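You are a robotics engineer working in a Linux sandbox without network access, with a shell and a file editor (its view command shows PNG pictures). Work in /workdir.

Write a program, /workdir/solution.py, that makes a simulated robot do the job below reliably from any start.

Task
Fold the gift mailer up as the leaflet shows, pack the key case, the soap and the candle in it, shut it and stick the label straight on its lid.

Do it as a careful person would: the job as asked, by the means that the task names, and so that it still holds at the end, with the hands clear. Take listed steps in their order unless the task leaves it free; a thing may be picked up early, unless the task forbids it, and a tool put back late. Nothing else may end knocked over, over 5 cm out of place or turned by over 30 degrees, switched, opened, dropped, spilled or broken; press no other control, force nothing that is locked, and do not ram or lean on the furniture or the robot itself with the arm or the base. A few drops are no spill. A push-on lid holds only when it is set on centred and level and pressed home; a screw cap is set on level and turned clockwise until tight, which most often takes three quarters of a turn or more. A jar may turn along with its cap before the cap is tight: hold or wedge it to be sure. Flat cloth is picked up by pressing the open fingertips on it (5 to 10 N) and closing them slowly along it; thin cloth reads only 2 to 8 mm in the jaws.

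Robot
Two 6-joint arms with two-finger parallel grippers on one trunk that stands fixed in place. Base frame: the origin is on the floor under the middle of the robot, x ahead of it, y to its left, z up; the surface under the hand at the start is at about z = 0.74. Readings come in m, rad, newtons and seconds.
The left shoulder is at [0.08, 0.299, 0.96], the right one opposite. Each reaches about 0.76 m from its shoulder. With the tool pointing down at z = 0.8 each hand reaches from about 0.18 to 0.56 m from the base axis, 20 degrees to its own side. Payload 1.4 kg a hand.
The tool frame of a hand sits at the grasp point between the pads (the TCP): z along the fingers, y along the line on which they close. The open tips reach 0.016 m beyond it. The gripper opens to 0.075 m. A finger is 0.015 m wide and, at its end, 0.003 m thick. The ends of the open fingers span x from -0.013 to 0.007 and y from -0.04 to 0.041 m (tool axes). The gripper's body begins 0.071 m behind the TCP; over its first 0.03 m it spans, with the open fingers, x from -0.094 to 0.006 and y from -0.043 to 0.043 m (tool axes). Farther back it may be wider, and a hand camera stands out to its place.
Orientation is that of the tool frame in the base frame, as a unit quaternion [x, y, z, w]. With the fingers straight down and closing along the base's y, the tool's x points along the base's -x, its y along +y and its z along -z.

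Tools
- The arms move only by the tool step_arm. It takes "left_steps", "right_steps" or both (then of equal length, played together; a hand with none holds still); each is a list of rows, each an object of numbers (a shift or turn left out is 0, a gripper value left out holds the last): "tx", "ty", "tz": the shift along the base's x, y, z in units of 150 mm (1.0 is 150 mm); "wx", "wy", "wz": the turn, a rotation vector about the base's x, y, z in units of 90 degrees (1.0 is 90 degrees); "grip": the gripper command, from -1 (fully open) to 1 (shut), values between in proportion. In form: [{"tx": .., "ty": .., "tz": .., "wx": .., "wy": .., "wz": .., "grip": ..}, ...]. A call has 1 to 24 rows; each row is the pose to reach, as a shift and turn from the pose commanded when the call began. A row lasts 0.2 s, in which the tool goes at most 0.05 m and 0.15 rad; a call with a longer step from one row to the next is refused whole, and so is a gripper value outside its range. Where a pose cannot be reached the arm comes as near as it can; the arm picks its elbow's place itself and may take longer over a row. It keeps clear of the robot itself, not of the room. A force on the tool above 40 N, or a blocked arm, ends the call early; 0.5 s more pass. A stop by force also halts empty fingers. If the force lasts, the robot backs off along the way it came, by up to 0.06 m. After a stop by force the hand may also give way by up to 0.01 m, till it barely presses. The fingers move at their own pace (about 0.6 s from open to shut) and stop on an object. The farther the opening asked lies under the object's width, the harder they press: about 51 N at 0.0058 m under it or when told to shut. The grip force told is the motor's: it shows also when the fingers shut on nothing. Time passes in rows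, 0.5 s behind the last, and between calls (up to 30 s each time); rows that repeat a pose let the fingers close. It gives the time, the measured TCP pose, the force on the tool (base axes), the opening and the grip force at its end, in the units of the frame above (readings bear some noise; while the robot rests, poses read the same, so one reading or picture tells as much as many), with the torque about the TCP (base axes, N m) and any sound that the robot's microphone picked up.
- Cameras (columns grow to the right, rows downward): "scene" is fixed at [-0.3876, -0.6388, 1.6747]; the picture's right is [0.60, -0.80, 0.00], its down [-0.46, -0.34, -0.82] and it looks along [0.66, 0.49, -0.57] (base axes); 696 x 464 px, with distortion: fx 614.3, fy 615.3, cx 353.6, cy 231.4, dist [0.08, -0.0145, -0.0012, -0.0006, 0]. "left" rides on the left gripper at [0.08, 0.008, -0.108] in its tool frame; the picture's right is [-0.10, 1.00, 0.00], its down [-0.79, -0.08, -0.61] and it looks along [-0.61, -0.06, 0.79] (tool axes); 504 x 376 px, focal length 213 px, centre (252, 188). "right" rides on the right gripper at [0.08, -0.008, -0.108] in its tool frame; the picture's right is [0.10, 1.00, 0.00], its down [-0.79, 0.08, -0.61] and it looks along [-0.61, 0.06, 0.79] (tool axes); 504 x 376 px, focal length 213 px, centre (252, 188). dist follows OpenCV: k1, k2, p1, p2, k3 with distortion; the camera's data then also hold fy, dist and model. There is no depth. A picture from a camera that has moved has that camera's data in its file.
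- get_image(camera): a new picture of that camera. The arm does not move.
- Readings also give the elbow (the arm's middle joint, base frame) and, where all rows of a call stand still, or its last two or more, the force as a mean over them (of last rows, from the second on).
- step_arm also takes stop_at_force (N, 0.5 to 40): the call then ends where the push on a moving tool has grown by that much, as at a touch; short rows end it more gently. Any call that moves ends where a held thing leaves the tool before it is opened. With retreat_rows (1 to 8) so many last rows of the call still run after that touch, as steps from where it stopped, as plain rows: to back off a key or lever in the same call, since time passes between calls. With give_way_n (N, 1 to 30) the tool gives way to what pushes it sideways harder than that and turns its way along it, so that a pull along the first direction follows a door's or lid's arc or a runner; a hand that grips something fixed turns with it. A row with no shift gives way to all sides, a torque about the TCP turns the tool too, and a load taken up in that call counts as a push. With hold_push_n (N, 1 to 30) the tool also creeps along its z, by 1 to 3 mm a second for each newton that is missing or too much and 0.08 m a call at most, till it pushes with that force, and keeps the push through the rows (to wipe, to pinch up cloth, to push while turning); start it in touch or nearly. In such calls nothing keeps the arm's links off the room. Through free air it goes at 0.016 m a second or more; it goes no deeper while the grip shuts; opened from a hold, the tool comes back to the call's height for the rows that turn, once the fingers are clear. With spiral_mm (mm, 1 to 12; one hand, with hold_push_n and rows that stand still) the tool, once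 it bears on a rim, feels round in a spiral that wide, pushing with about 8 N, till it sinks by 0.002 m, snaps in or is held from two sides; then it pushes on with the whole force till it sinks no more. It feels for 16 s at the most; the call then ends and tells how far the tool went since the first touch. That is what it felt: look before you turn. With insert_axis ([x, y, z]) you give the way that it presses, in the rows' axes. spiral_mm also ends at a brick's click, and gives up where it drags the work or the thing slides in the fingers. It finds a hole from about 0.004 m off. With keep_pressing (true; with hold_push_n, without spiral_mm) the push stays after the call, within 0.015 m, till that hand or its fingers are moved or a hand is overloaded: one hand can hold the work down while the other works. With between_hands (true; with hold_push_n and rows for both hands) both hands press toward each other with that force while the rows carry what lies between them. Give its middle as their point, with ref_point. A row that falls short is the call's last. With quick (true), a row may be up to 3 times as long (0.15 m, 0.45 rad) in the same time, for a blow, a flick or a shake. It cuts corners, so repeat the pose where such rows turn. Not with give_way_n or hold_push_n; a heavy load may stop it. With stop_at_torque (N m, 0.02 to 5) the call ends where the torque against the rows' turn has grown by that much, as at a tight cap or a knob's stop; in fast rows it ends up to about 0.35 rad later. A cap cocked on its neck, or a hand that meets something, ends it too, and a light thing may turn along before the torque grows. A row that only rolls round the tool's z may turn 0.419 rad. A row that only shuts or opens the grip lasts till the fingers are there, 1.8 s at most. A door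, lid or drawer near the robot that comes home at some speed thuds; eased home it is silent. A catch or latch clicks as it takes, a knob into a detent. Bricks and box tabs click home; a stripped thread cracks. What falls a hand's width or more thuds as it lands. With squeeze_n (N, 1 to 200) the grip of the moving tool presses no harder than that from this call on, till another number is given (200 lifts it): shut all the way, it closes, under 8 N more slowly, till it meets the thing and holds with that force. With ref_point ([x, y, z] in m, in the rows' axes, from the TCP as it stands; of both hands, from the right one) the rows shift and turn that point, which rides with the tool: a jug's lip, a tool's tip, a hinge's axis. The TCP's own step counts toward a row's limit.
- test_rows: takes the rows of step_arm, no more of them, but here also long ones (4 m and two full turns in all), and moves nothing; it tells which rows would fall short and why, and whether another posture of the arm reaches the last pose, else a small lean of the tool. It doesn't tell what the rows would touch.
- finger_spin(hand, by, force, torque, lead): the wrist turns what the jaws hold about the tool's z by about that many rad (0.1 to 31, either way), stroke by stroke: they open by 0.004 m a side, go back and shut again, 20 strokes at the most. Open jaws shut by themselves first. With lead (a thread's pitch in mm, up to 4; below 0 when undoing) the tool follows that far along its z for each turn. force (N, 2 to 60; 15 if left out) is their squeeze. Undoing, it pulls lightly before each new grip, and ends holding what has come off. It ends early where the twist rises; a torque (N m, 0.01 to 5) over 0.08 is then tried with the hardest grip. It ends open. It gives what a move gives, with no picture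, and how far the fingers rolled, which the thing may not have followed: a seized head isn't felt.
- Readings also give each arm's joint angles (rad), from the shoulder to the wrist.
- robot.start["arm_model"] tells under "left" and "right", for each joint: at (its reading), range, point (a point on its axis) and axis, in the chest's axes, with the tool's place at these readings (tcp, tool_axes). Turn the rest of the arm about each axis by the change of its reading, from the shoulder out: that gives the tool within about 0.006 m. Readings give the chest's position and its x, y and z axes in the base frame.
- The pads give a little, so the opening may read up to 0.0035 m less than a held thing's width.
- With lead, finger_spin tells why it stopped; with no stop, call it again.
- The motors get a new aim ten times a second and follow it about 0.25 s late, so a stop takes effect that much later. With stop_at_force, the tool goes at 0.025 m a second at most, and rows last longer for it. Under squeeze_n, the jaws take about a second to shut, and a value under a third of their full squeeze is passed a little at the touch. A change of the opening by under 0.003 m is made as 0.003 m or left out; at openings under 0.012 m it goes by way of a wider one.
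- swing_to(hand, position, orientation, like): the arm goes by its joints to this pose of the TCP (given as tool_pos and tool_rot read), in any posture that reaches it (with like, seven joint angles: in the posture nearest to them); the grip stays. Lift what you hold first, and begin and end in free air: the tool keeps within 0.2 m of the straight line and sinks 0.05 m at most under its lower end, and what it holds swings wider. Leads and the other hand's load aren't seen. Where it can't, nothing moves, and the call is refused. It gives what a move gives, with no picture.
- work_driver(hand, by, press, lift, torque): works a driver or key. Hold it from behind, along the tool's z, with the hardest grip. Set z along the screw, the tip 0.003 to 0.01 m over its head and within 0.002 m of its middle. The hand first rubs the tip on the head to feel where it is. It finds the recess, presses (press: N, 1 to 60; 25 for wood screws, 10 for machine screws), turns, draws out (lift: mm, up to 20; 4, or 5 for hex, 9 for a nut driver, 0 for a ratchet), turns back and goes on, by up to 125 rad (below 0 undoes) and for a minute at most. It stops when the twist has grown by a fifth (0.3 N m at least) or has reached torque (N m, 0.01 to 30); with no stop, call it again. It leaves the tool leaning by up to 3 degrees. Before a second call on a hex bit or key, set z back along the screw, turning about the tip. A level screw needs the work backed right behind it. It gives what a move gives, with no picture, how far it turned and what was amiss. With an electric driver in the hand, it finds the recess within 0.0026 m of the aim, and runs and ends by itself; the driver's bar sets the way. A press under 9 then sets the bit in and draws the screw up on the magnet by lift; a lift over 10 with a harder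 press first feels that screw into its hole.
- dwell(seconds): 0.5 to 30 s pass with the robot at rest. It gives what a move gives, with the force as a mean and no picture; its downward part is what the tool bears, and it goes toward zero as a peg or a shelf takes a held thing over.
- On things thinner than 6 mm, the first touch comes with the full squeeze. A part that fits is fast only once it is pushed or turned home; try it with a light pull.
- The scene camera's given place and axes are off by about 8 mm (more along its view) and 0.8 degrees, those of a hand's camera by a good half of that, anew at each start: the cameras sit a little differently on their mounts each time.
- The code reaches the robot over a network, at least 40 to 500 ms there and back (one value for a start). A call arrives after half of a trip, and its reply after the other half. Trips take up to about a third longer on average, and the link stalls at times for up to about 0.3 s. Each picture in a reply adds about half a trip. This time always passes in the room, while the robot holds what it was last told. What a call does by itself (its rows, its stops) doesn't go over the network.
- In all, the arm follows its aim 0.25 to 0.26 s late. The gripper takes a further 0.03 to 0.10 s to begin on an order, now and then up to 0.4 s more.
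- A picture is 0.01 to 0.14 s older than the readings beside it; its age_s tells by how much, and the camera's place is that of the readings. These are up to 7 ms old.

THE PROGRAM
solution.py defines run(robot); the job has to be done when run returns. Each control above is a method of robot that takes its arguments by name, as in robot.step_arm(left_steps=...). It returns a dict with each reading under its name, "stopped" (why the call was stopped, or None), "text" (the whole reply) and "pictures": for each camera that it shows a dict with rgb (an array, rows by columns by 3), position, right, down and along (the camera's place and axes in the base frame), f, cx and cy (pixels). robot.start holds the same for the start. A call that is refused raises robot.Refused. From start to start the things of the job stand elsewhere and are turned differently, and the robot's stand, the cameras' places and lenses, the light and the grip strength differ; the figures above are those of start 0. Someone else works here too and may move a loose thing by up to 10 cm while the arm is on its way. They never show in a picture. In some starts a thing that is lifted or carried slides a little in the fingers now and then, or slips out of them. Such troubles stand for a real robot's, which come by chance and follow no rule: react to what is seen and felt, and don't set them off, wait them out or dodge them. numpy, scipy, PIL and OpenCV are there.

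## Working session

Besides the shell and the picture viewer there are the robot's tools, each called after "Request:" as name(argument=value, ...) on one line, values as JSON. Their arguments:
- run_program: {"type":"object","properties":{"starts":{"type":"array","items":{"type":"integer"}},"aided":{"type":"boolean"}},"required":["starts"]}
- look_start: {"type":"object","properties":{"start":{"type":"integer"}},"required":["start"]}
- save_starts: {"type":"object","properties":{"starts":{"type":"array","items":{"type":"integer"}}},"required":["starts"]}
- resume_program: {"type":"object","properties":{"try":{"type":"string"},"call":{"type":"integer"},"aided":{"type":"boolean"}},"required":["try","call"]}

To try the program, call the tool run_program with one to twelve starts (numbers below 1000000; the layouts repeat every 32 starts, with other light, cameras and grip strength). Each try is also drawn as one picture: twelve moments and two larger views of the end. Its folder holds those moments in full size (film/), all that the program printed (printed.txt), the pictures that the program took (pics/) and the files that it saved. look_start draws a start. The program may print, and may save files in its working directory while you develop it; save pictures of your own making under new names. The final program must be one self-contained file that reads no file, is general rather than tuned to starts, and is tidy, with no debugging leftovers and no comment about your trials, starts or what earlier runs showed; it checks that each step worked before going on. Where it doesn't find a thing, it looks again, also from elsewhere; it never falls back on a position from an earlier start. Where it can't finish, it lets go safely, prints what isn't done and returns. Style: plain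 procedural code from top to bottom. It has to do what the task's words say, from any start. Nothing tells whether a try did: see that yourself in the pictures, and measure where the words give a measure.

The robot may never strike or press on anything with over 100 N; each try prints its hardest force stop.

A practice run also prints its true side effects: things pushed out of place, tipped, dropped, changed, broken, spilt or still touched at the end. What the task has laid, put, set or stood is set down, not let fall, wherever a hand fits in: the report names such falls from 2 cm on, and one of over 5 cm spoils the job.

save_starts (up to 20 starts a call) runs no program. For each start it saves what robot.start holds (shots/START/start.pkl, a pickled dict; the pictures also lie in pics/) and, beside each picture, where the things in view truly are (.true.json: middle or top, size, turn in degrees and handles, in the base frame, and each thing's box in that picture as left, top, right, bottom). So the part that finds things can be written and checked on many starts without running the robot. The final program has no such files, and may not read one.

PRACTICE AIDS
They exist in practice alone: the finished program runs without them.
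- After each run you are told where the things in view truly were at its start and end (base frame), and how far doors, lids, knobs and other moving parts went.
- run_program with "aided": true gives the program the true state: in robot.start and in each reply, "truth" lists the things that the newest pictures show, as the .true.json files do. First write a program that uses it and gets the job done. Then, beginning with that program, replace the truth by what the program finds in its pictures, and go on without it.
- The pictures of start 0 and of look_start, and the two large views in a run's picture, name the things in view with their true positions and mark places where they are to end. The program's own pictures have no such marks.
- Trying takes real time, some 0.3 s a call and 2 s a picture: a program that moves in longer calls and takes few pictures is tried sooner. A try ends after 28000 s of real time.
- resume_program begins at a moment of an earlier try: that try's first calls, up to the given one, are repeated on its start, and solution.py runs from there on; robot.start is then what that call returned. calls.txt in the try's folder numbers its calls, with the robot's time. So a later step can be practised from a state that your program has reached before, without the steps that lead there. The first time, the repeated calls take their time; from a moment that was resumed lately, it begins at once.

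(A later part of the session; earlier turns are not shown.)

```bash
cd /workdir; cat src/f.py; cat src/pdrop.py
```

```text
# ---------------------------------------------------------------- shutting

def standing_lid():
    """The mailer's frame, tipped with the lid so that the lid stands upright in it."""
    return panel("lid") @ inv(panel_poses({"back": 90})["lid"])


def wing_jaws(s, L, x, y, gap, z=126):
    """The hand beside the lid, with the tip of its front finger at x, y."""
    return L @ hand(s, (x, y, z), 180, -55, 0, (1, -gap / 2 - 1, 16)), gap


def fold_wing(s):
    """Push a wing forward and round with the front finger, then pinch it flat on the lid."""
    for _ in range(3):
        L = standing_lid()

        def push(deg):
            # The lid gives way: start low and far out on the wing.
            (sn, cs), r = sincos(deg), np.interp(deg, (0, 45, 80, 115), (49, 55, 51, 42))
            return wing_jaws(s, L, 77.5 + r * cs + 4 * sn, 51.5 - r * sn + 4 * cs, 58, np.interp(deg, (70, 130), (114, 126)))
        travel(s, wing_jaws(s, L, 180, 78, 58, 170)[0], jaws=58)
        go(s, wing_jaws(s, L, 160, 78, 58, 138), wing_jaws(s, L, 126, 78, 58, 114), wing_jaws(s, L, 126, 64, 58, 114))
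        go(s, *map(push, (0, 20, 40, 60, 80, 105, 130)), step=8)
        go(s, wing_jaws(s, L, 48, 43, 10), step=4)
        go(s, wing_jaws(s, L, 48, 48, 0), squeeze_n=25)
        ang(NAME[s] + " wing", "lid", "back"); print(opening(s), end=" ")  #D
        if 3.8 < opening(s) < 9:
            return
        leave_wing(s)
        expect_bend(NAME[s] + " wing", 30, 15)
        expect_bend("lid", bends()["lid"] + 4, 6)
        expect_box(box(), 5, 3)
        inspect(s)
    raise Trouble(f"the {NAME[s]} wing could not be folded")


def leave_wing(s):
    L = standing_lid()
    go(s, wing_jaws(s, L, 48, 20, 45), wing_jaws(s, L, 90, 5, 60), wing_jaws(s, L, 150, 20, 60, 145), step=12, squeeze_n=200)
    expect_bend(NAME[s] + " wing", 100, 5)


def lid_point(lid, tuck, name, flat_y):
    """A place (mm) on the outside of the lid or its flap, half way along them, when they are bent so."""
    return 1000 * apply(panel_poses({"back": bends()["back"], "lid": lid, "tuck": tuck})[name], (0, flat_y / 1000, -0.001))


def vee(s, B, lid, tuck=120, wide=0):
    """The hand with its front fingertip on the flap and its rear one on the lid, or so many mm off it."""
    front, pitch = lid_point(lid, tuck, "tuck", 267), max(0, 0.6 * (lid - 30))
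    gap = min(75, wide + 44 / sincos(lid - pitch)[1])
    return B @ about(front, EX, pitch) @ hand(s, front + (5, 0, 2), 0, 30, 0, (1, gap / 2, 16)), gap


def bend_flap(s):
    """Bend the lid's flap over with the front finger, while the other hand holds the lid by its wing."""
    B, held, lid = box(), where(-s), bends()["lid"]
    set_jaws(-s, 0, squeeze_n=200)
    go(s, shifted(aimed(s), 30 * s, 0, 50))
    travel(s, shifted(vee(s, B, lid, 0, 20)[0], 150 * s, 28, 5), jaws=64)
    go(s, shifted(vee(s, B, lid, 0, 20)[0], 0, 28, 0), vee(s, B, lid, 0, 20))
    for tuck, yields in ((15, 3), (30, 5), (45, 6), (60, 6), (75, 5), (90, 4), (105, 2), (120, 0)):
        steer({s: vee(s, B, lid + yields, tuck, 20), -s: (held, 0)})
    steer({s: vee(s, B, lid), -s: (held, 0)})
    ang("back", "lid", "tuck")  #D
    leave_wing(-s)


def shut_lid(s, ajar):
    """Steer the flap in between the fingertips and press the lid down, with a finger of the other hand behind the mailer."""
    B = box()

    def press(lid, gap=75):
        return B @ hand(s, lid_point(lid, 0, "lid", 175) + (5, 0, 2), 0, 30, 0, (1, -gap / 2, 16)), gap
    stop = B @ hand(-s, (35, 53, 25), -90, -8, -50, (6, 0, 16))
    travel(-s, shifted(stop, -110 * s, 25, 70), jaws=0)
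    go(-s, shifted(stop, -50 * s, 25, 15), shifted(stop, 0, 20, 0), stop)
    if ajar:
        travel(s, shifted(vee(s, B, 50, 45, 20)[0], 0, -20, 50), jaws=75)
        go(s, shifted(vee(s, B, 50, 45, 20)[0], 0, -20, 0))
        for lid, tuck in ((50, 50), (48, 65), (45, 80), (42, 95), (40, 110), (40, 120)):
            steer({s: vee(s, B, lid, tuck, 20)})
        ang("lid", "tuck")  #D
    for lid in (10, 20, 30, 40, 48, 55, 60, 64)[3 * ajar:]:
        if DEV.get("miss") and not ajar and lid > 40: continue  #D
        steer({s: vee(s, B, lid, min(120, 174 - lid))})
        if lid in (40, 55, 64): ang("lid", "tuck", "left wing", "right wing")  #D
        if np.linalg.norm(force(s)) > 25:
            raise Trouble("the lid jams")
    if DEV.get("miss") and not ajar: go(s, press(45), step=5, turn=4)  #D
    for lid, gap in ((65, 56), (72, 75)):
        steer({s: press(lid, gap)})
        ang("lid", "tuck")  #D
    for lid in (82, 92, 97):
        go(s, press(lid), step=5, turn=4)
        if np.linalg.norm(force(s)) > 22:
            break
    ang("lid", "tuck")  #D
    wait(5)
    go(s, raised(aimed(s), 70))
    go(-s, shifted(stop, 0, 20, 0), shifted(stop, -50 * s, 25, 15), shifted(stop, -90 * s, 25, 110))


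def lid_gapes(pic, s):
    """Whether card shows above the mailer's far side, where the table is to be seen over a shut lid."""
    return shows_card(pic, [(-90 * s, y, z) for y in (-40, -30, -20, -10) for z in (78, 84)])


def shut_box():
    find_box("scene", RIGHT)
    y = max(0.02, feeder_edge() + 0.25)
    slide(LEFT, on_table(max(0.34, state["edge"] + 0.04), y, -90 + 130 * y))
    fold_wing(RIGHT)
    let_go(LEFT)
    expect_box(box(), 6, 4)
    expect_bend("lid", bends()["lid"], 4)
    expect_bend("right wing", 172, 1)
    in_jaws(RIGHT, "lid")
    inspect(LEFT)
    tell("pinched")  #D
    fold_wing(LEFT)
    wait(8)
    leave_wing(LEFT)
    mark("wings")  #D
    bend_flap(LEFT)
    for attempt in range(3):
        shut_lid(LEFT, attempt > 0)
        for name, deg, spread in (("front", 89.5, 0.5), ("back", 90.5, 0.7), ("lid", 90.5, 0.7), ("tuck", 90, 1),
                                  ("left wing", 103, 1), ("right wing", 103, 1)):
            expect_bend(name, deg, spread)
        move({s: [(away(s), 75)] for s in NAME})
        pics = {s: picture(s) for s in NAME}
        if all(lid_gapes(pics[s], s) for s in NAME):
            expect_bend("lid", 53, 6)
            expect_bend("tuck", 57, 8)
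        find_box(LEFT, RIGHT)
        tell("shut"); mark("shut")  #D
        if not all(wall_stands(pics[s], s) for s in NAME):
            raise Trouble("a side wall has sprung open")
        if not any(lid_gapes(pics[s], s) for s in NAME):
            return
    raise Trouble("the lid springs open")
_run = run
def drop(s):
    r = state["robot"].r
    r.step_arm(**{NAME[s] + "_steps": [{"grip": 0.7}]}); r.step_arm(**{NAME[s] + "_steps": [{"grip": 1.0}]})
    LOG.extend([["x", {}, None, None]] * 2)
    print("INJECTED", DEV["kind"], calls())
_move = move
def move(ways, *a, **k):
    import sys
    f = sys._getframe(1)
    if f.f_code.co_name == "go": f = f.f_back
    name = f.f_code.co_name
    _move(ways, *a, **k)
    DEV.setdefault("cnt", {}); n = DEV["cnt"][name] = DEV["cnt"].get(name, 0) + 1
    if name == "roll_side" and not f.f_locals["loose"]:
        n = DEV["cnt"]["rr"] = DEV["cnt"].get("rr", 0) + 1; name = "rr"
    for kind in DEV["kind"]:
        if (name, n) == kind:
            drop(state["holders"][0])
@guarded
def run(robot):
    k = int(robot.start["pictures"]["scene"]["rgb"].astype(int).sum()) % 3
    DEV["kind"] = [[("rr", 1)], [("rr", 2)], []][k]; DEV["miss"] = k > 0
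    print("kind", k)
    _run(Spy(robot))
```

Request:
run_program(starts=[177,178,179,180,181,182,183,184,185,186,187,188], aided=true)

```text
start 177: the program ran to its end; ended at 768 s after 481 calls; force stops 0; side effects: none; picture: runs/068_start177/film.png
truly, at the start (base frame, m): gift mailer middle [0.468, 0.063, 0.741], turned -139.0 degrees; key case middle [0.522, 0.274, 0.748], turned 30.0 degrees; gift mailer inside top [0.47, 0.06, 0.743], turned -139.0 degrees; soap middle [0.443, 0.378, 0.748], turned 22.0 degrees; candle middle [0.413, 0.268, 0.749], turned 1.0 degrees; label middle [0.446, -0.336, 0.815], turned -95.0 degrees; gift mailer right inner wall middle [0.318, -0.066, 0.741], turned to -0.0 degrees (shut 90.0, open 0.0); gift mailer right wall top middle [0.346, -0.042, 0.741], turned to -0.0 degrees (shut 90.0, open 0.0); gift mailer right outer wall middle [0.375, -0.018, 0.741], turned to -0.0 degrees (shut 90.0, open 0.0); gift mailer right front ear middle [0.331, 0.056, 0.741], turned to -0.0 degrees (shut 90.0, open 0.0); gift mailer right back ear middle [0.442, -0.071, 0.741], turned to 0.0 degrees (shut 90.0, open 0.0); gift mailer front wall middle [0.412, 0.128, 0.741], turned to 0.0 degrees (shut 90.0, open 0.0); gift mailer right lid wing middle [0.501, -0.132, 0.741], turned to 0.0 degrees (shut 90.0, open 0.0); gift mailer back wall middle [0.524, -0.002, 0.741], turned to -0.0 degrees (shut 90.0, open 0.0); gift mailer lid middle [0.579, -0.066, 0.741], turned to -0.0 degrees (shut 90.0, open 0.0); gift mailer left front ear middle [0.494, 0.197, 0.741], turned to -0.0 degrees (shut 90.0, open 0.0)
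truly, at the end (base frame, m): gift mailer middle [0.365, 0.009, 0.741], turned -113.0 degrees; key case middle [0.367, 0.014, 0.751], turned -113.0 degrees; soap middle [0.366, 0.006, 0.768], turned -114.0 degrees; candle middle [0.37, 0.012, 0.786], turned -103.0 degrees; label middle [0.446, -0.336, 0.815], turned -95.0 degrees; label feeder middle [0.484, -0.339, 0.777], turned -95.0 degrees; gift mailer right wall top middle [0.331, -0.069, 0.81], turned to 92.4 degrees (shut 90.0, open 0.0); gift mailer left wall top middle [0.399, 0.087, 0.81], turned to 92.4 degrees (shut 90.0, open 0.0); gift mailer left lid wing middle [0.39, 0.076, 0.819], turned to 102.3 degrees (shut 90.0, open 0.0); gift mailer tuck flap middle [0.31, 0.033, 0.858], turned to 54.6 degrees (shut 90.0, open 0.0); gift mailer right lid wing middle [0.333, -0.055, 0.819], turned to 103.0 degrees (shut 90.0, open 0.0)
truly, parts that move: gift mailer right inner wall turns from 90 (shut) to 0 (open) degrees: -0 at the start, -0 to 108.3 on the way, 86.6 at the end; gift mailer right wall top turns from 90 (shut) to 0 (open) degrees: -0 at the start, -0 to 99 on the way, 92.4 at the end; gift mailer right outer wall turns from 90 (shut) to 0 (open) degrees: -0 at the start, -1.2 to 90.5 on the way, 89.6 at the end; gift mailer right front ear turns from 90 (shut) to 0 (open) degrees: -0 at the start, -0 to 172 on the way, 90 at the end; gift mailer right back ear turns from 90 (shut) to 0 (open) degrees: 0 at the start, -19.1 to 168.4 on the way, 89.5 at the end; gift mailer front wall turns from 90 (shut) to 0 (open) degrees: 0 at the start, -4.3 to 91.1 on the way, 90.8 at the end; gift mailer right lid wing turns from 90 (shut) to 0 (open) degrees: 0 at the start, 0 to 172 on the way, 103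 at the end; gift mailer back wall turns from 90 (shut) to 0 (open) degrees: -0 at the start, -0 to 98 on the way, 91.1 at the end
Stopped because the lid springs open.  Not done: shutting the lid, sticking the label on.
[('shut_box', 1567)] 479

start 178: the program ran to its end; ended at 874 s after 419 calls; force stops 0; side effects: none; picture: runs/068_start178/film.png
truly, at the start (base frame, m): gift mailer middle [0.457, -0.085, 0.741], turned -44.0 degrees; key case middle [0.525, 0.188, 0.748], turned -87.0 degrees; gift mailer inside top [0.46, -0.082, 0.743], turned -44.0 degrees; soap middle [0.395, 0.202, 0.748], turned -121.0 degrees; candle middle [0.408, 0.318, 0.749], turned 171.0 degrees; label middle [0.521, -0.437, 0.815], turned -88.0 degrees; gift mailer left front ear middle [0.321, -0.07, 0.741], turned to -0.0 degrees (shut 90.0, open 0.0); gift mailer left inner wall middle [0.315, 0.053, 0.741], turned to -0.0 degrees (shut 90.0, open 0.0); gift mailer front wall middle [0.397, -0.146, 0.741], turned to 0.0 degrees (shut 90.0, open 0.0); gift mailer left wall top middle [0.342, 0.027, 0.741], turned to -0.0 degrees (shut 90.0, open 0.0); gift mailer left outer wall middle [0.369, 0.001, 0.741], turned to -0.0 degrees (shut 90.0, open 0.0); gift mailer left back ear middle [0.439, 0.051, 0.741], turned to 0.0 degrees (shut 90.0, open 0.0); gift mailer right front ear middle [0.475, -0.221, 0.741], turned to -0.0 degrees (shut 90.0, open 0.0); gift mailer left lid wing middle [0.502, 0.108, 0.741], turned to 0.0 degrees (shut 90.0, open 0.0); gift mailer back wall middle [0.517, -0.024, 0.741], turned to -0.0 degrees (shut 90.0, open 0.0); gift mailer right outer wall middle [0.545, -0.171, 0.741], turned to -0.0 degrees (shut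 90.0, open 0.0)
truly, at the end (base frame, m): gift mailer middle [0.363, 0.179, 0.741], turned -72.0 degrees; key case middle [0.363, 0.187, 0.751], turned -72.0 degrees; soap middle [0.365, 0.181, 0.768], turned 107.0 degrees; candle middle [0.366, 0.185, 0.786], turned 96.0 degrees; label middle [0.521, -0.437, 0.815], turned -88.0 degrees; gift mailer left lid wing middle [0.356, 0.252, 0.852], turned to 102.3 degrees (shut 90.0, open 0.0); gift mailer left wall top middle [0.337, 0.261, 0.81], turned to 90.8 degrees (shut 90.0, open 0.0); gift mailer left outer wall middle [0.336, 0.264, 0.776], turned to 89.6 degrees (shut 90.0, open 0.0); gift mailer left inner wall middle [0.338, 0.257, 0.777], turned to 88.6 degrees (shut 90.0, open 0.0); gift mailer tuck flap middle [0.361, 0.179, 0.918], turned to 54.9 degrees (shut 90.0, open 0.0); gift mailer lid middle [0.4, 0.192, 0.859], turned to 14.7 degrees (shut 90.0, open 0.0); gift mailer front wall middle [0.314, 0.164, 0.776], turned to 90.2 degrees (shut 90.0, open 0.0); gift mailer back wall middle [0.412, 0.195, 0.776], turned to 89.6 degrees (shut 90.0, open 0.0); label feeder middle [0.558, -0.435, 0.777], turned -88.0 degrees; gift mailer right lid wing middle [0.4, 0.116, 0.852], turned to 102.9 degrees (shut 90.0, open 0.0); gift mailer right wall top middle [0.389, 0.098, 0.81], turned to 91.2 degrees (shut 90.0, open 0.0)
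truly, parts that move: gift mailer left front ear turns from 90 (shut) to 0 (open) degrees: -0 at the start, -0 to 172 on the way, 89.5 at the end; gift mailer left inner wall turns from 90 (shut) to 0 (open) degrees: -0 at the start, -2.5 to 108.2 on the way, 88.6 at the end; gift mailer front wall turns from 90 (shut) to 0 (open) degrees: 0 at the start, -6.4 to 90.2 on the way, 90.2 at the end; gift mailer left wall top turns from 90 (shut) to 0 (open) degrees: -0 at the start, -2.3 to 95.7 on the way, 90.8 at the end; gift mailer left outer wall turns from 90 (shut) to 0 (open) degrees: -0 at the start, -1.4 to 90.8 on the way, 89.6 at the end; gift mailer left back ear turns from 90 (shut) to 0 (open) degrees: 0 at the start, -37.2 to 172 on the way, 89.5 at the end; gift mailer right front ear turns from 90 (shut) to 0 (open) degrees: -0 at the start, -0 to 172 on the way, 90 at the end; gift mailer left lid wing turns from 90 (shut) to 0 (open) degrees: 0 at the start, -0.3 to 172 on the way, 102.3 at the end
SHORT 415  row 5 (row 5: the arm would meet the other arm; short by 0.011 m and 0.0 r
Stopped because an arm cannot get to where it is needed.  Not done: sticking the label on.
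[('stick_label', 1935), ('turn_box', 1873), ('go', 662), ('move', 2068)] 415

start 179: the program ran to its end; ended at 821 s after 502 calls; force stops 0; side effects: none; picture: runs/068_start179/film.png
truly, at the start (base frame, m): gift mailer middle [0.361, 0.072, 0.741], turned -133.0 degrees; key case middle [0.305, 0.404, 0.748], turned 79.0 degrees; gift mailer inside top [0.364, 0.069, 0.743], turned -133.0 degrees; soap middle [0.299, 0.292, 0.748], turned -121.0 degrees; candle middle [0.564, 0.305, 0.749], turned -82.0 degrees; label middle [0.45, -0.269, 0.815], turned -59.0 degrees; gift mailer right outer wall middle [0.277, -0.018, 0.741], turned to -0.0 degrees (shut 90.0, open 0.0); gift mailer right wall top middle [0.251, -0.046, 0.741], turned to -0.0 degrees (shut 90.0, open 0.0); gift mailer right inner wall middle [0.226, -0.073, 0.741], turned to -0.0 degrees (shut 90.0, open 0.0); gift mailer right front ear middle [0.226, 0.051, 0.741], turned to -0.0 degrees (shut 90.0, open 0.0); gift mailer right back ear middle [0.35, -0.064, 0.741], turned to 0.0 degrees (shut 90.0, open 0.0); gift mailer left front ear middle [0.373, 0.208, 0.741], turned to -0.0 degrees (shut 90.0, open 0.0); gift mailer front wall middle [0.299, 0.13, 0.741], turned to 0.0 degrees (shut 90.0, open 0.0); gift mailer back wall middle [0.424, 0.013, 0.741], turned to -0.0 degrees (shut 90.0, open 0.0); gift mailer right lid wing middle [0.416, -0.119, 0.741], turned to 0.0 degrees (shut 90.0, open 0.0); gift mailer lid middle [0.486, -0.044, 0.741], turned to -0.0 degrees (shut 90.0, open 0.0)
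truly, at the end (base frame, m): gift mailer middle [0.347, 0.074, 0.741], turned -98.0 degrees; key case middle [0.349, 0.082, 0.751], turned -97.0 degrees; gift mailer inside top [0.351, 0.073, 0.743], turned -98.0 degrees; soap middle [0.348, 0.075, 0.768], turned 82.0 degrees; candle middle [0.35, 0.077, 0.786], turned 173.0 degrees; label middle [0.45, -0.269, 0.815], turned -59.0 degrees; gift mailer left wall top middle [0.359, 0.158, 0.81], turned to 91.2 degrees (shut 90.0, open 0.0); gift mailer left lid wing middle [0.352, 0.145, 0.818], turned to 102.2 degrees (shut 90.0, open 0.0); gift mailer left outer wall middle [0.359, 0.161, 0.776], turned to 89.6 degrees (shut 90.0, open 0.0); gift mailer tuck flap middle [0.286, 0.082, 0.857], turned to 53.8 degrees (shut 90.0, open 0.0); label feeder middle [0.483, -0.249, 0.777], turned -59.0 degrees; cream table lamp middle [0.46, -0.75, 0.777], turned -90.0 degrees; gift mailer lid middle [0.355, 0.072, 0.839], turned to 54.3 degrees (shut 90.0, open 0.0); gift mailer front wall middle [0.296, 0.081, 0.776], turned to 90.9 degrees (shut 90.0, open 0.0)
truly, parts that move: gift mailer right outer wall turns from 90 (shut) to 0 (open) degrees: -0 at the start, -1.4 to 90.5 on the way, 89.6 at the end; gift mailer right wall top turns from 90 (shut) to 0 (open) degrees: -0 at the start, -0 to 99 on the way, 91.8 at the end; gift mailer right inner wall turns from 90 (shut) to 0 (open) degrees: -0 at the start, -0 to 107.6 on the way, 86.8 at the end; gift mailer right front ear turns from 90 (shut) to 0 (open) degrees: -0 at the start, -0 to 172 on the way, 89.5 at the end; gift mailer right back ear turns from 90 (shut) to 0 (open) degrees: 0 at the start, -15.6 to 171.8 on the way, 89.5 at the end; gift mailer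 left front ear turns from 90 (shut) to 0 (open) degrees: -0 at the start, -0 to 172 on the way, 89.4 at the end; gift mailer front wall turns from 90 (shut) to 0 (open) degrees: 0 at the start, -4.6 to 91.1 on the way, 90.9 at the end; gift mailer back wall turns from 90 (shut) to 0 (open) degrees: -0 at the start, -0 to 96.8 on the way, 91.1 at the end
Stopped because the lid springs open.  Not done: shutting the lid, sticking the label on.
[('shut_box', 1567)] 500

start 180: the program ran to its end; ended at 697 s after 417 calls; force stops 0; side effects: none; picture: runs/068_start180/film.png
truly, at the start (base frame, m): gift mailer middle [0.398, -0.003, 0.741], turned -112.0 degrees; key case middle [0.644, 0.333, 0.748], turned 51.0 degrees; gift mailer inside top [0.402, -0.004, 0.743], turned -112.0 degrees; soap middle [0.573, 0.223, 0.748], turned -123.0 degrees; candle middle [0.351, 0.306, 0.749], turned -173.0 degrees; label middle [0.383, -0.386, 0.815], turned -112.0 degrees; label feeder middle [0.418, -0.4, 0.777], turned -112.0 degrees; gift mailer right inner wall middle [0.323, -0.186, 0.741], turned to -0.0 degrees (shut 90.0, open 0.0); gift mailer right wall top middle [0.337, -0.152, 0.741], turned to -0.0 degrees (shut 90.0, open 0.0); gift mailer right outer wall middle [0.352, -0.117, 0.741], turned to -0.0 degrees (shut 90.0, open 0.0); gift mailer right back ear middle [0.436, -0.134, 0.741], turned to 0.0 degrees (shut 90.0, open 0.0); gift mailer right lid wing middle [0.517, -0.162, 0.741], turned to 0.0 degrees (shut 90.0, open 0.0); gift mailer right front ear middle [0.279, -0.07, 0.741], turned to -0.0 degrees (shut 90.0, open 0.0)
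truly, at the end (base frame, m): gift mailer middle [0.364, 0.168, 0.741], turned -68.0 degrees; key case middle [0.369, 0.17, 0.751], turned -69.0 degrees; soap middle [0.372, 0.164, 0.768], turned 112.0 degrees; candle middle [0.368, 0.169, 0.786], turned 104.0 degrees; label middle [0.383, -0.386, 0.815], turned -112.0 degrees; gift mailer left lid wing middle [0.351, 0.24, 0.851], turned to 102.2 degrees (shut 90.0, open 0.0); gift mailer left wall top middle [0.333, 0.247, 0.81], turned to 91.6 degrees (shut 90.0, open 0.0); label feeder middle [0.418, -0.4, 0.777], turned -112.0 degrees; gift mailer left outer wall middle [0.332, 0.25, 0.776], turned to 89.6 degrees (shut 90.0, open 0.0); gift mailer left inner wall middle [0.334, 0.243, 0.777], turned to 87.8 degrees (shut 90.0, open 0.0); gift mailer tuck flap middle [0.36, 0.166, 0.916], turned to 55.1 degrees (shut 90.0, open 0.0); gift mailer lid middle [0.4, 0.182, 0.859], turned to 16.2 degrees (shut 90.0, open 0.0); gift mailer front wall middle [0.317, 0.149, 0.776], turned to 90.4 degrees (shut 90.0, open 0.0); gift mailer back wall middle [0.412, 0.187, 0.776], turned to 89.7 degrees (shut 90.0, open 0.0); gift mailer right lid wing middle [0.405, 0.107, 0.851], turned to 102.9 degrees (shut 90.0, open 0.0); gift mailer right wall top middle [0.396, 0.089, 0.81], turned to 91.9 degrees (shut 90.0, open 0.0)
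truly, parts that move: gift mailer right inner wall turns from 90 (shut) to 0 (open) degrees: -0 at the start, -0 to 109.3 on the way, 87.5 at the end; gift mailer right wall top turns from 90 (shut) to 0 (open) degrees: -0 at the start, -0 to 98.2 on the way, 91.9 at the end; gift mailer right outer wall turns from 90 (shut) to 0 (open) degrees: -0 at the start, -1.3 to 90.5 on the way, 89.6 at the end; gift mailer right back ear turns from 90 (shut) to 0 (open) degrees: 0 at the start, -29 to 160.7 on the way, 89.5 at the end; gift mailer right lid wing turns from 90 (shut) to 0 (open) degrees: 0 at the start, 0 to 172 on the way, 102.9 at the end; gift mailer right front ear turns from 90 (shut) to 0 (open) degrees: -0 at the start, -0 to 172 on the way, 89.7 at the end; gift mailer left front ear turns from 90 (shut) to 0 (open) degrees: -0 at the start, -0.4 to 172 on the way, 89.7 at the end; gift mailer left inner wall turns from 90 (shut) to 0 (open) degrees: -0 at the start, -2.5 to 108 on the way, 87.8 at the end
SHORT 405  row 6 (row 6: the arm would meet the other arm; short by 0.005 m and 0.0 r
SHORT 406  row 1 (row 1: the arm would meet the other arm; short by 0.004 m and 0.0 r
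SHORT 407  row 2 (row 2: the arm would meet the other arm; short by 0.004 m and 0.0 r
SHORT 408  row 3 (row 3: the arm would meet the other arm; short by 0.005 m and 0.0 r
SHORT 409  row 2 (row 2: the arm would meet the other arm; short by 0.003 m and 0.0 r
SHORT 410  row 3 (row 3: the arm would meet the other arm; short by 0.005 m and 0.0 r
SHORT 411  row 1 (row 1: the arm would meet the other arm; short by 0.004 m and 0.0 r
SHORT 412  row 2 (row 2: the arm would meet the other arm; short by 0.003 m and 0.0 r
SHORT 413  row 3 (row 3: the arm would meet the other arm; short by 0.004 m and 0.0 r
Stopped because an arm cannot get to where it is needed.  Not done: sticking the label on.
[('stick_label', 1935), ('turn_box', 1873), ('go', 662), ('move', 2068)] 413

start 181: the program ran to its end; ended at 535 s after 286 calls; force stops 0; side effects: none; picture: runs/068_start181/film.png
truly, at the start (base frame, m): gift mailer middle [0.354, -0.015, 0.741], turned -85.0 degrees; key case middle [0.286, 0.32, 0.748], turned 12.0 degrees; gift mailer inside top [0.358, -0.015, 0.743], turned -85.0 degrees; soap middle [0.503, 0.262, 0.748], turned -178.0 degrees; candle middle [0.386, 0.45, 0.749], turned 45.0 degrees; label middle [0.471, -0.338, 0.815], turned -76.0 degrees; gift mailer front wall middle [0.269, -0.022, 0.741], turned to 0.0 degrees (shut 90.0, open 0.0); gift mailer right front ear middle [0.279, -0.129, 0.741], turned to -0.0 degrees (shut 90.0, open 0.0); gift mailer right outer wall middle [0.364, -0.138, 0.741], turned to -0.0 degrees (shut 90.0, open 0.0); gift mailer right wall top middle [0.367, -0.175, 0.741], turned to -0.0 degrees (shut 90.0, open 0.0); gift mailer right back ear middle [0.447, -0.115, 0.741], turned to 0.0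 degrees (shut 90.0, open 0.0); gift mailer back wall middle [0.44, -0.008, 0.741], turned to -0.0 degrees (shut 90.0, open 0.0); gift mailer left inner wall middle [0.338, 0.182, 0.741], turned to -0.0 degrees (shut 90.0, open 0.0); gift mailer right inner wall middle [0.37, -0.212, 0.741], turned to -0.0 degrees (shut 90.0, open 0.0); gift mailer left wall top middle [0.341, 0.145, 0.741], turned to -0.0 degrees (shut 90.0, open 0.0); gift mailer left front ear middle [0.261, 0.086, 0.741], turned to -0.0 degrees (shut 90.0, open 0.0)
truly, at the end (base frame, m): gift mailer middle [0.417, -0.009, 0.741], turned -44.0 degrees; key case middle [0.324, 0.435, 0.758], turned 28.0 degrees; gift mailer inside top [0.419, -0.006, 0.743], turned -44.0 degrees; soap middle [0.506, 0.448, 0.748], turned -161.0 degrees; candle middle [0.386, 0.45, 0.749], turned 45.0 degrees; label middle [0.471, -0.338, 0.815], turned -76.0 degrees; label feeder middle [0.508, -0.329, 0.777], turned -76.0 degrees; gift mailer left lid wing middle [0.38, 0.101, 0.86], turned to 1.2 degrees (shut 90.0, open 0.0); cream table lamp middle [0.41, -0.75, 0.777], turned -90.0 degrees
truly, parts that move: gift mailer front wall turns from 90 (shut) to 0 (open) degrees: 0 at the start, -4.2 to 89.3 on the way, 89.3 at the end; gift mailer right front ear turns from 90 (shut) to 0 (open) degrees: -0 at the start, -0 to 172 on the way, 90 at the end; gift mailer right outer wall turns from 90 (shut) to 0 (open) degrees: -0 at the start, -1.4 to 90.6 on the way, 89.6 at the end; gift mailer right wall top turns from 90 (shut) to 0 (open) degrees: -0 at the start, -0 to 99.1 on the way, 94.2 at the end; gift mailer right back ear turns from 90 (shut) to 0 (open) degrees: 0 at the start, -21.7 to 171.5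 on the way, 90 at the end; gift mailer back wall turns from 90 (shut) to 0 (open) degrees: -0 at the start, -0 to 96.4 on the way, 89.4 at the end; gift mailer left inner wall turns from 90 (shut) to 0 (open) degrees: -0 at the start, -2.7 to 110.4 on the way, 85.4 at the end; gift mailer right inner wall turns from 90 (shut) to 0 (open) degrees: -0 at the start, -0 to 110.2 on the way, 85.2 at the end
Stopped because the key case could not be picked up.  Not done: packing the gifts, shutting the lid, sticking the label on.
[('pack_gifts', 1771), ('pack', 1746), ('pick_gift', 1703)] 283

start 182: the program ran to its end; ended at 955 s after 466 calls; force stops 0; side effects: none; picture: runs/068_start182/film.png
truly, at the start (base frame, m): gift mailer middle [0.424, -0.115, 0.741], turned -84.0 degrees; key case middle [0.311, 0.151, 0.748], turned -135.0 degrees; gift mailer inside top [0.428, -0.115, 0.743], turned -84.0 degrees; soap middle [0.307, 0.279, 0.748], turned -88.0 degrees; candle middle [0.451, 0.224, 0.749], turned -50.0 degrees; label middle [0.447, -0.43, 0.815], turned -99.0 degrees; gift mailer left inner wall middle [0.405, 0.082, 0.741], turned to -0.0 degrees (shut 90.0, open 0.0); gift mailer left wall top middle [0.408, 0.045, 0.741], turned to -0.0 degrees (shut 90.0, open 0.0); label feeder middle [0.484, -0.436, 0.777], turned -99.0 degrees; gift mailer left outer wall middle [0.412, 0.007, 0.741], turned to -0.0 degrees (shut 90.0, open 0.0); gift mailer left front ear middle [0.329, -0.016, 0.741], turned to -0.0 degrees (shut 90.0, open 0.0); gift mailer left back ear middle [0.498, 0.0, 0.741], turned to 0.0 degrees (shut 90.0, open 0.0); gift mailer right inner wall middle [0.443, -0.312, 0.741], turned to -0.0 degrees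 (shut 90.0, open 0.0); gift mailer left lid wing middle [0.583, 0.003, 0.741], turned to 0.0 degrees (shut 90.0, open 0.0); gift mailer right wall top middle [0.439, -0.275, 0.741], turned to -0.0 degrees (shut 90.0, open 0.0); gift mailer front wall middle [0.339, -0.123, 0.741], turned to 0.0 degrees (shut 90.0, open 0.0)
truly, at the end (base frame, m): key case middle [0.341, 0.027, 0.751], turned 75.0 degrees; gift mailer inside top [0.338, 0.018, 0.743], turned -106.0 degrees; soap middle [0.338, 0.02, 0.768], turned -105.0 degrees; candle middle [0.335, 0.023, 0.786], turned -149.0 degrees; label middle [0.447, -0.43, 0.815], turned -99.0 degrees; label feeder middle [0.484, -0.436, 0.777], turned -99.0 degrees; gift mailer left wall top middle [0.358, 0.101, 0.81], turned to 90.9 degrees (shut 90.0, open 0.0); gift mailer left lid wing middle [0.35, 0.089, 0.819], turned to 102.5 degrees (shut 90.0, open 0.0); gift mailer left outer wall middle [0.359, 0.104, 0.776], turned to 89.6 degrees (shut 90.0, open 0.0); gift mailer right outer wall middle [0.31, -0.066, 0.776], turned to 89.6 degrees (shut 90.0, open 0.0); gift mailer tuck flap middle [0.276, 0.035, 0.857], turned to 54.8 degrees (shut 90.0, open 0.0)
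truly, parts that move: gift mailer left inner wall turns from 90 (shut) to 0 (open) degrees: -0 at the start, -2.6 to 109.3 on the way, 88.5 at the end; gift mailer left wall top turns from 90 (shut) to 0 (open) degrees: -0 at the start, -2.4 to 98.9 on the way, 90.9 at the end; gift mailer left outer wall turns from 90 (shut) to 0 (open) degrees: -0 at the start, -2.3 to 90.5 on the way, 89.6 at the end; gift mailer left front ear turns from 90 (shut) to 0 (open) degrees: -0 at the start, -0.5 to 171.2 on the way, 89.5 at the end; gift mailer left back ear turns from 90 (shut) to 0 (open) degrees: 0 at the start, -52.6 to 172 on the way, 89.5 at the end; gift mailer right inner wall turns from 90 (shut) to 0 (open) degrees: -0 at the start, -0 to 109.8 on the way, 87.6 at the end; gift mailer left lid wing turns from 90 (shut) to 0 (open) degrees: 0 at the start, -0.4 to 172 on the way, 102.5 at the end; gift mailer right wall top turns from 90 (shut) to 0 (open) degrees: -0 at the start, -0 to 99.1 on the way, 91.4 at the end
Stopped because the lid springs open.  Not done: shutting the lid, sticking the label on.
[('shut_box', 1567)] 464

start 183: the program ran to its end; ended at 396 s after 211 calls; force stops 0; side effects: none; picture: runs/068_start183/film.png
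truly, at the start (base frame, m): gift mailer middle [0.378, 0.056, 0.741], turned -115.0 degrees; key case middle [0.343, 0.363, 0.748], turned -119.0 degrees; gift mailer inside top [0.382, 0.054, 0.743], turned -115.0 degrees; soap middle [0.447, 0.462, 0.748], turned 143.0 degrees; candle middle [0.515, 0.32, 0.749], turned 93.0 degrees; label middle [0.417, -0.253, 0.815], turned -74.0 degrees; label feeder middle [0.453, -0.242, 0.777], turned -74.0 degrees; gift mailer left front ear middle [0.348, 0.189, 0.741], turned to -0.0 degrees (shut 90.0, open 0.0); gift mailer left inner wall middle [0.463, 0.235, 0.741], turned to -0.0 degrees (shut 90.0, open 0.0); gift mailer left wall top middle [0.447, 0.201, 0.741], turned to -0.0 degrees (shut 90.0, open 0.0); gift mailer right inner wall middle [0.294, -0.123, 0.741], turned to -0.0 degrees (shut 90.0, open 0.0); gift mailer left outer wall middle [0.431, 0.167, 0.741], turned to -0.0 degrees (shut 90.0, open 0.0); gift mailer front wall middle [0.301, 0.092, 0.741], turned to 0.0 degrees (shut 90.0, open 0.0); gift mailer right wall top middle [0.31, -0.09, 0.741], turned to -0.0 degrees (shut 90.0, open 0.0); gift mailer right back ear middle [0.409, -0.078, 0.741], turned to 0.0 degrees (shut 90.0, open 0.0); gift mailer right outer wall middle [0.326, -0.056, 0.741], turned to -0.0 degrees (shut 90.0, open 0.0)
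truly, at the end (base frame, m): gift mailer middle [0.464, 0.159, 0.741], turned -84.0 degrees; key case middle [0.35, 0.563, 0.748], turned -137.0 degrees; gift mailer inside top [0.468, 0.16, 0.743], turned -84.0 degrees; soap middle [0.447, 0.462, 0.748], turned 143.0 degrees; candle middle [0.501, 0.569, 0.749], turned 119.0 degrees; label middle [0.417, -0.253, 0.815], turned -74.0 degrees; gift mailer left wall top middle [0.455, 0.244, 0.81], turned to 94.2 degrees (shut 90.0, open 0.0); gift mailer left lid wing middle [0.504, 0.266, 0.86], turned to 1.2 degrees (shut 90.0, open 0.0); label feeder middle [0.453, -0.242, 0.777], turned -74.0 degrees; gift mailer left outer wall middle [0.454, 0.247, 0.776], turned to 89.6 degrees (shut 90.0, open 0.0); cream table lamp middle [0.46, -0.7, 0.777], turned -90.0 degrees; gift mailer tuck flap middle [0.515, 0.165, 0.941], turned to 0.6 degrees (shut 90.0, open 0.0); gift mailer front wall middle [0.411, 0.154, 0.776], turned to 87.6 degrees (shut 90.0, open 0.0); gift mailer lid middle [0.515, 0.165, 0.86], turned to 0.7 degrees (shut 90.0, open 0.0)
truly, parts that move: gift mailer left front ear turns from 90 (shut) to 0 (open) degrees: -0 at the start, -1.5 to 172 on the way, 89.8 at the end; gift mailer left inner wall turns from 90 (shut) to 0 (open) degrees: -0 at the start, -2.5 to 110.6 on the way, 85.2 at the end; gift mailer left wall top turns from 90 (shut) to 0 (open) degrees: -0 at the start, -2.3 to 98.7 on the way, 94.2 at the end; gift mailer right inner wall turns from 90 (shut) to 0 (open) degrees: -0 at the start, -0 to 0.1 on the way, 0.1 at the end; gift mailer left outer wall turns from 90 (shut) to 0 (open) degrees: -0 at the start, -1.3 to 90.5 on the way, 89.6 at the end; gift mailer front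 wall turns from 90 (shut) to 0 (open) degrees: 0 at the start, -3.9 to 89 on the way, 87.6 at the end; gift mailer right wall top turns from 90 (shut) to 0 (open) degrees: -0 at the start, -0 to 0.2 on the way, 0.2 at the end; gift mailer right back ear turns from 90 (shut) to 0 (open) degrees: 0 at the start, -31.1 to 172 on the way, 96.8 at the end
Stopped because the left hand cannot reach [0.4 0.2 1.1].  Not done: folding the mailer, packing the gifts, shutting the lid, sticking the label on.
[('fold_box', 1421), ('fold_side', 1403), ('find_dropped', 1358), ('let_go', 1352)] 209

start 184: the program ran to its end; ended at 809 s after 477 calls; force stops 0; side effects: none; picture: runs/068_start184/film.png
truly, at the start (base frame, m): gift mailer middle [0.465, -0.065, 0.741], turned -67.0 degrees; key case middle [0.354, 0.302, 0.748], turned 34.0 degrees; gift mailer inside top [0.469, -0.063, 0.743], turned -67.0 degrees; soap middle [0.362, 0.454, 0.748], turned 96.0 degrees; candle middle [0.525, 0.272, 0.749], turned 109.0 degrees; label middle [0.369, -0.358, 0.815], turned -61.0 degrees; gift mailer left inner wall middle [0.387, 0.117, 0.741], turned to -0.0 degrees (shut 90.0, open 0.0); label feeder middle [0.402, -0.339, 0.777], turned -61.0 degrees; gift mailer left wall top middle [0.402, 0.083, 0.741], turned to -0.0 degrees (shut 90.0, open 0.0); gift mailer left outer wall middle [0.417, 0.048, 0.741], turned to -0.0 degrees (shut 90.0, open 0.0); gift mailer left front ear middle [0.345, 0.0, 0.741], turned to -0.0 degrees (shut 90.0, open 0.0); gift mailer left back ear middle [0.5, 0.067, 0.741], turned to 0.0 degrees (shut 90.0, open 0.0); gift mailer left lid wing middle [0.581, 0.096, 0.741], turned to 0.0 degrees (shut 90.0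, open 0.0); gift mailer right front ear middle [0.43, -0.197, 0.741], turned to -0.0 degrees (shut 90.0, open 0.0); gift mailer right inner wall middle [0.544, -0.246, 0.741], turned to -0.0 degrees (shut 90.0, open 0.0); gift mailer front wall middle [0.387, -0.099, 0.741], turned to 0.0 degrees (shut 90.0, open 0.0)
truly, at the end (base frame, m): label middle [0.449, 0.048, 0.81], turned -60.0 degrees; label feeder middle [0.402, -0.339, 0.777], turned -61.0 degrees; gift mailer left outer wall middle [0.395, 0.143, 0.776], turned to 89.6 degrees (shut 90.0, open 0.0)
truly, parts that move: gift mailer left inner wall turns from 90 (shut) to 0 (open) degrees: -0 at the start, -2.9 to 110.8 on the way, 88.5 at the end; gift mailer left wall top turns from 90 (shut) to 0 (open) degrees: -0 at the start, -2.8 to 98.5 on the way, 90.9 at the end; gift mailer left outer wall turns from 90 (shut) to 0 (open) degrees: -0 at the start, -1.3 to 90.6 on the way, 89.6 at the end; gift mailer left front ear turns from 90 (shut) to 0 (open) degrees: -0 at the start, -0 to 172 on the way, 89.5 at the end; gift mailer left back ear turns from 90 (shut) to 0 (open) degrees: 0 at the start, -49.2 to 172 on the way, 89.5 at the end; gift mailer left lid wing turns from 90 (shut) to 0 (open) degrees: 0 at the start, 0 to 172 on the way, 102.4 at the end; gift mailer right front ear turns from 90 (shut) to 0 (open) degrees: -0 at the start, -0 to 172 on the way, 90 at the end; gift mailer right inner wall turns from 90 (shut) to 0 (open) degrees: -0 at the start, -0 to 110 on the way, 88 at the end
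The mailer is folded, packed, shut and labelled.

start 185: the program ran to its end; ended at 950 s after 484 calls; force stops 0; side effects: none; picture: runs/068_start185/film.png
truly, at the start (base frame, m): gift mailer middle [0.392, 0.065, 0.741], turned -148.0 degrees; key case middle [0.42, 0.372, 0.748], turned -119.0 degrees; gift mailer inside top [0.394, 0.061, 0.743], turned -148.0 degrees; soap middle [0.493, 0.497, 0.748], turned 45.0 degrees; candle middle [0.508, 0.273, 0.749], turned 72.0 degrees; label middle [0.269, -0.258, 0.815], turned -89.0 degrees; label feeder middle [0.307, -0.257, 0.777], turned -89.0 degrees; gift mailer left front ear middle [0.437, 0.194, 0.741], turned to -0.0 degrees (shut 90.0, open 0.0); gift mailer front wall middle [0.346, 0.137, 0.741], turned to 0.0 degrees (shut 90.0, open 0.0); gift mailer right lid wing middle [0.396, -0.134, 0.741], turned to 0.0 degrees (shut 90.0, open 0.0); gift mailer left outer wall middle [0.496, 0.13, 0.741], turned to -0.0 degrees (shut 90.0, open 0.0); gift mailer left wall top middle [0.528, 0.151, 0.741], turned to -0.0 degrees (shut 90.0, open 0.0); gift mailer right front ear middle [0.255, 0.079, 0.741], turned to -0.0 degrees (shut 90.0, open 0.0); gift mailer left inner wall middle [0.559, 0.17, 0.741], turned to -0.0 degrees (shut 90.0, open 0.0); gift mailer right back ear middle [0.346, -0.064, 0.741], turned to 0.0 degrees (shut 90.0, open 0.0); cream table lamp middle [0.46, -0.7, 0.777], turned -90.0 degrees
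truly, at the end (base frame, m): gift mailer middle [0.354, 0.053, 0.741], turned -110.0 degrees; key case middle [0.36, 0.055, 0.751], turned 71.0 degrees; gift mailer inside top [0.358, 0.051, 0.743], turned -110.0 degrees; soap middle [0.359, 0.051, 0.768], turned -109.0 degrees; candle middle [0.361, 0.055, 0.786], turned -25.0 degrees; label middle [0.269, -0.258, 0.815], turned -89.0 degrees; label feeder middle [0.307, -0.257, 0.777], turned -89.0 degrees; cream table lamp middle [0.46, -0.7, 0.777], turned -90.0 degrees; gift mailer left wall top middle [0.383, 0.133, 0.81], turned to 91.7 degrees (shut 90.0, open 0.0); gift mailer left lid wing middle [0.374, 0.122, 0.818], turned to 102.3 degrees (shut 90.0, open 0.0); gift mailer tuck flap middle [0.297, 0.074, 0.858], turned to 51.5 degrees (shut 90.0, open 0.0); gift mailer left outer wall middle [0.384, 0.136, 0.776], turned to 89.6 degrees (shut 90.0, open 0.0); gift mailer front wall middle [0.306, 0.07, 0.776], turned to 90.9 degrees (shut 90.0, open 0.0)
truly, parts that move: gift mailer left front ear turns from 90 (shut) to 0 (open) degrees: -0 at the start, -0.4 to 172 on the way, 89.6 at the end; gift mailer front wall turns from 90 (shut) to 0 (open) degrees: 0 at the start, -4.4 to 91.1 on the way, 90.9 at the end; gift mailer right lid wing turns from 90 (shut) to 0 (open) degrees: 0 at the start, 0 to 172 on the way, 102.9 at the end; gift mailer left outer wall turns from 90 (shut) to 0 (open) degrees: -0 at the start, -1.4 to 90.6 on the way, 89.6 at the end; gift mailer left wall top turns from 90 (shut) to 0 (open) degrees: -0 at the start, -1.8 to 98.9 on the way, 91.7 at the end; gift mailer right front ear turns from 90 (shut) to 0 (open) degrees: -0 at the start, -0 to 170.2 on the way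, 89.9 at the end; gift mailer left inner wall turns from 90 (shut) to 0 (open) degrees: -0 at the start, -2 to 110.7 on the way, 87.7 at the end; gift mailer right back ear turns from 90 (shut) to 0 (open) degrees: 0 at the start, -32 to 172 on the way, 89.9 at the end
SHORT 197  row 1 (row 1: the arm can't take that pose from this posture; short by 0.0
Stopped because the lid springs open.  Not done: shutting the lid, sticking the label on.
[('shut_box', 1567)] 482

start 186: the program ran to its end; ended at 841 s after 492 calls; force stops 0; side effects: none; picture: runs/068_start186/film.png
truly, at the start (base frame, m): gift mailer middle [0.459, -0.051, 0.741], turned -14.0 degrees; key case middle [0.605, 0.233, 0.748], turned 132.0 degrees; gift mailer inside top [0.46, -0.047, 0.743], turned -14.0 degrees; soap middle [0.583, 0.386, 0.748], turned 147.0 degrees; candle middle [0.451, 0.36, 0.749], turned 86.0 degrees; label middle [0.463, -0.405, 0.815], turned -86.0 degrees; label feeder middle [0.501, -0.402, 0.777], turned -86.0 degrees; gift mailer left front ear middle [0.335, -0.108, 0.741], turned to -0.0 degrees (shut 90.0, open 0.0); gift mailer front wall middle [0.439, -0.134, 0.741], turned to 0.0 degrees (shut 90.0, open 0.0); gift mailer right front ear middle [0.544, -0.159, 0.741], turned to -0.0 degrees (shut 90.0, open 0.0)
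truly, at the end (base frame, m): label middle [0.451, 0.046, 0.81], turned -64.0 degrees; label feeder middle [0.501, -0.402, 0.777], turned -86.0 degrees; gift mailer left wall top middle [0.404, 0.141, 0.81], turned to 91.7 degrees (shut 90.0, open 0.0); gift mailer left outer wall middle [0.402, 0.144, 0.776], turned to 89.6 degrees (shut 90.0, open 0.0); gift mailer left lid wing middle [0.412, 0.129, 0.784], turned to 102.4 degrees (shut 90.0, open 0.0)
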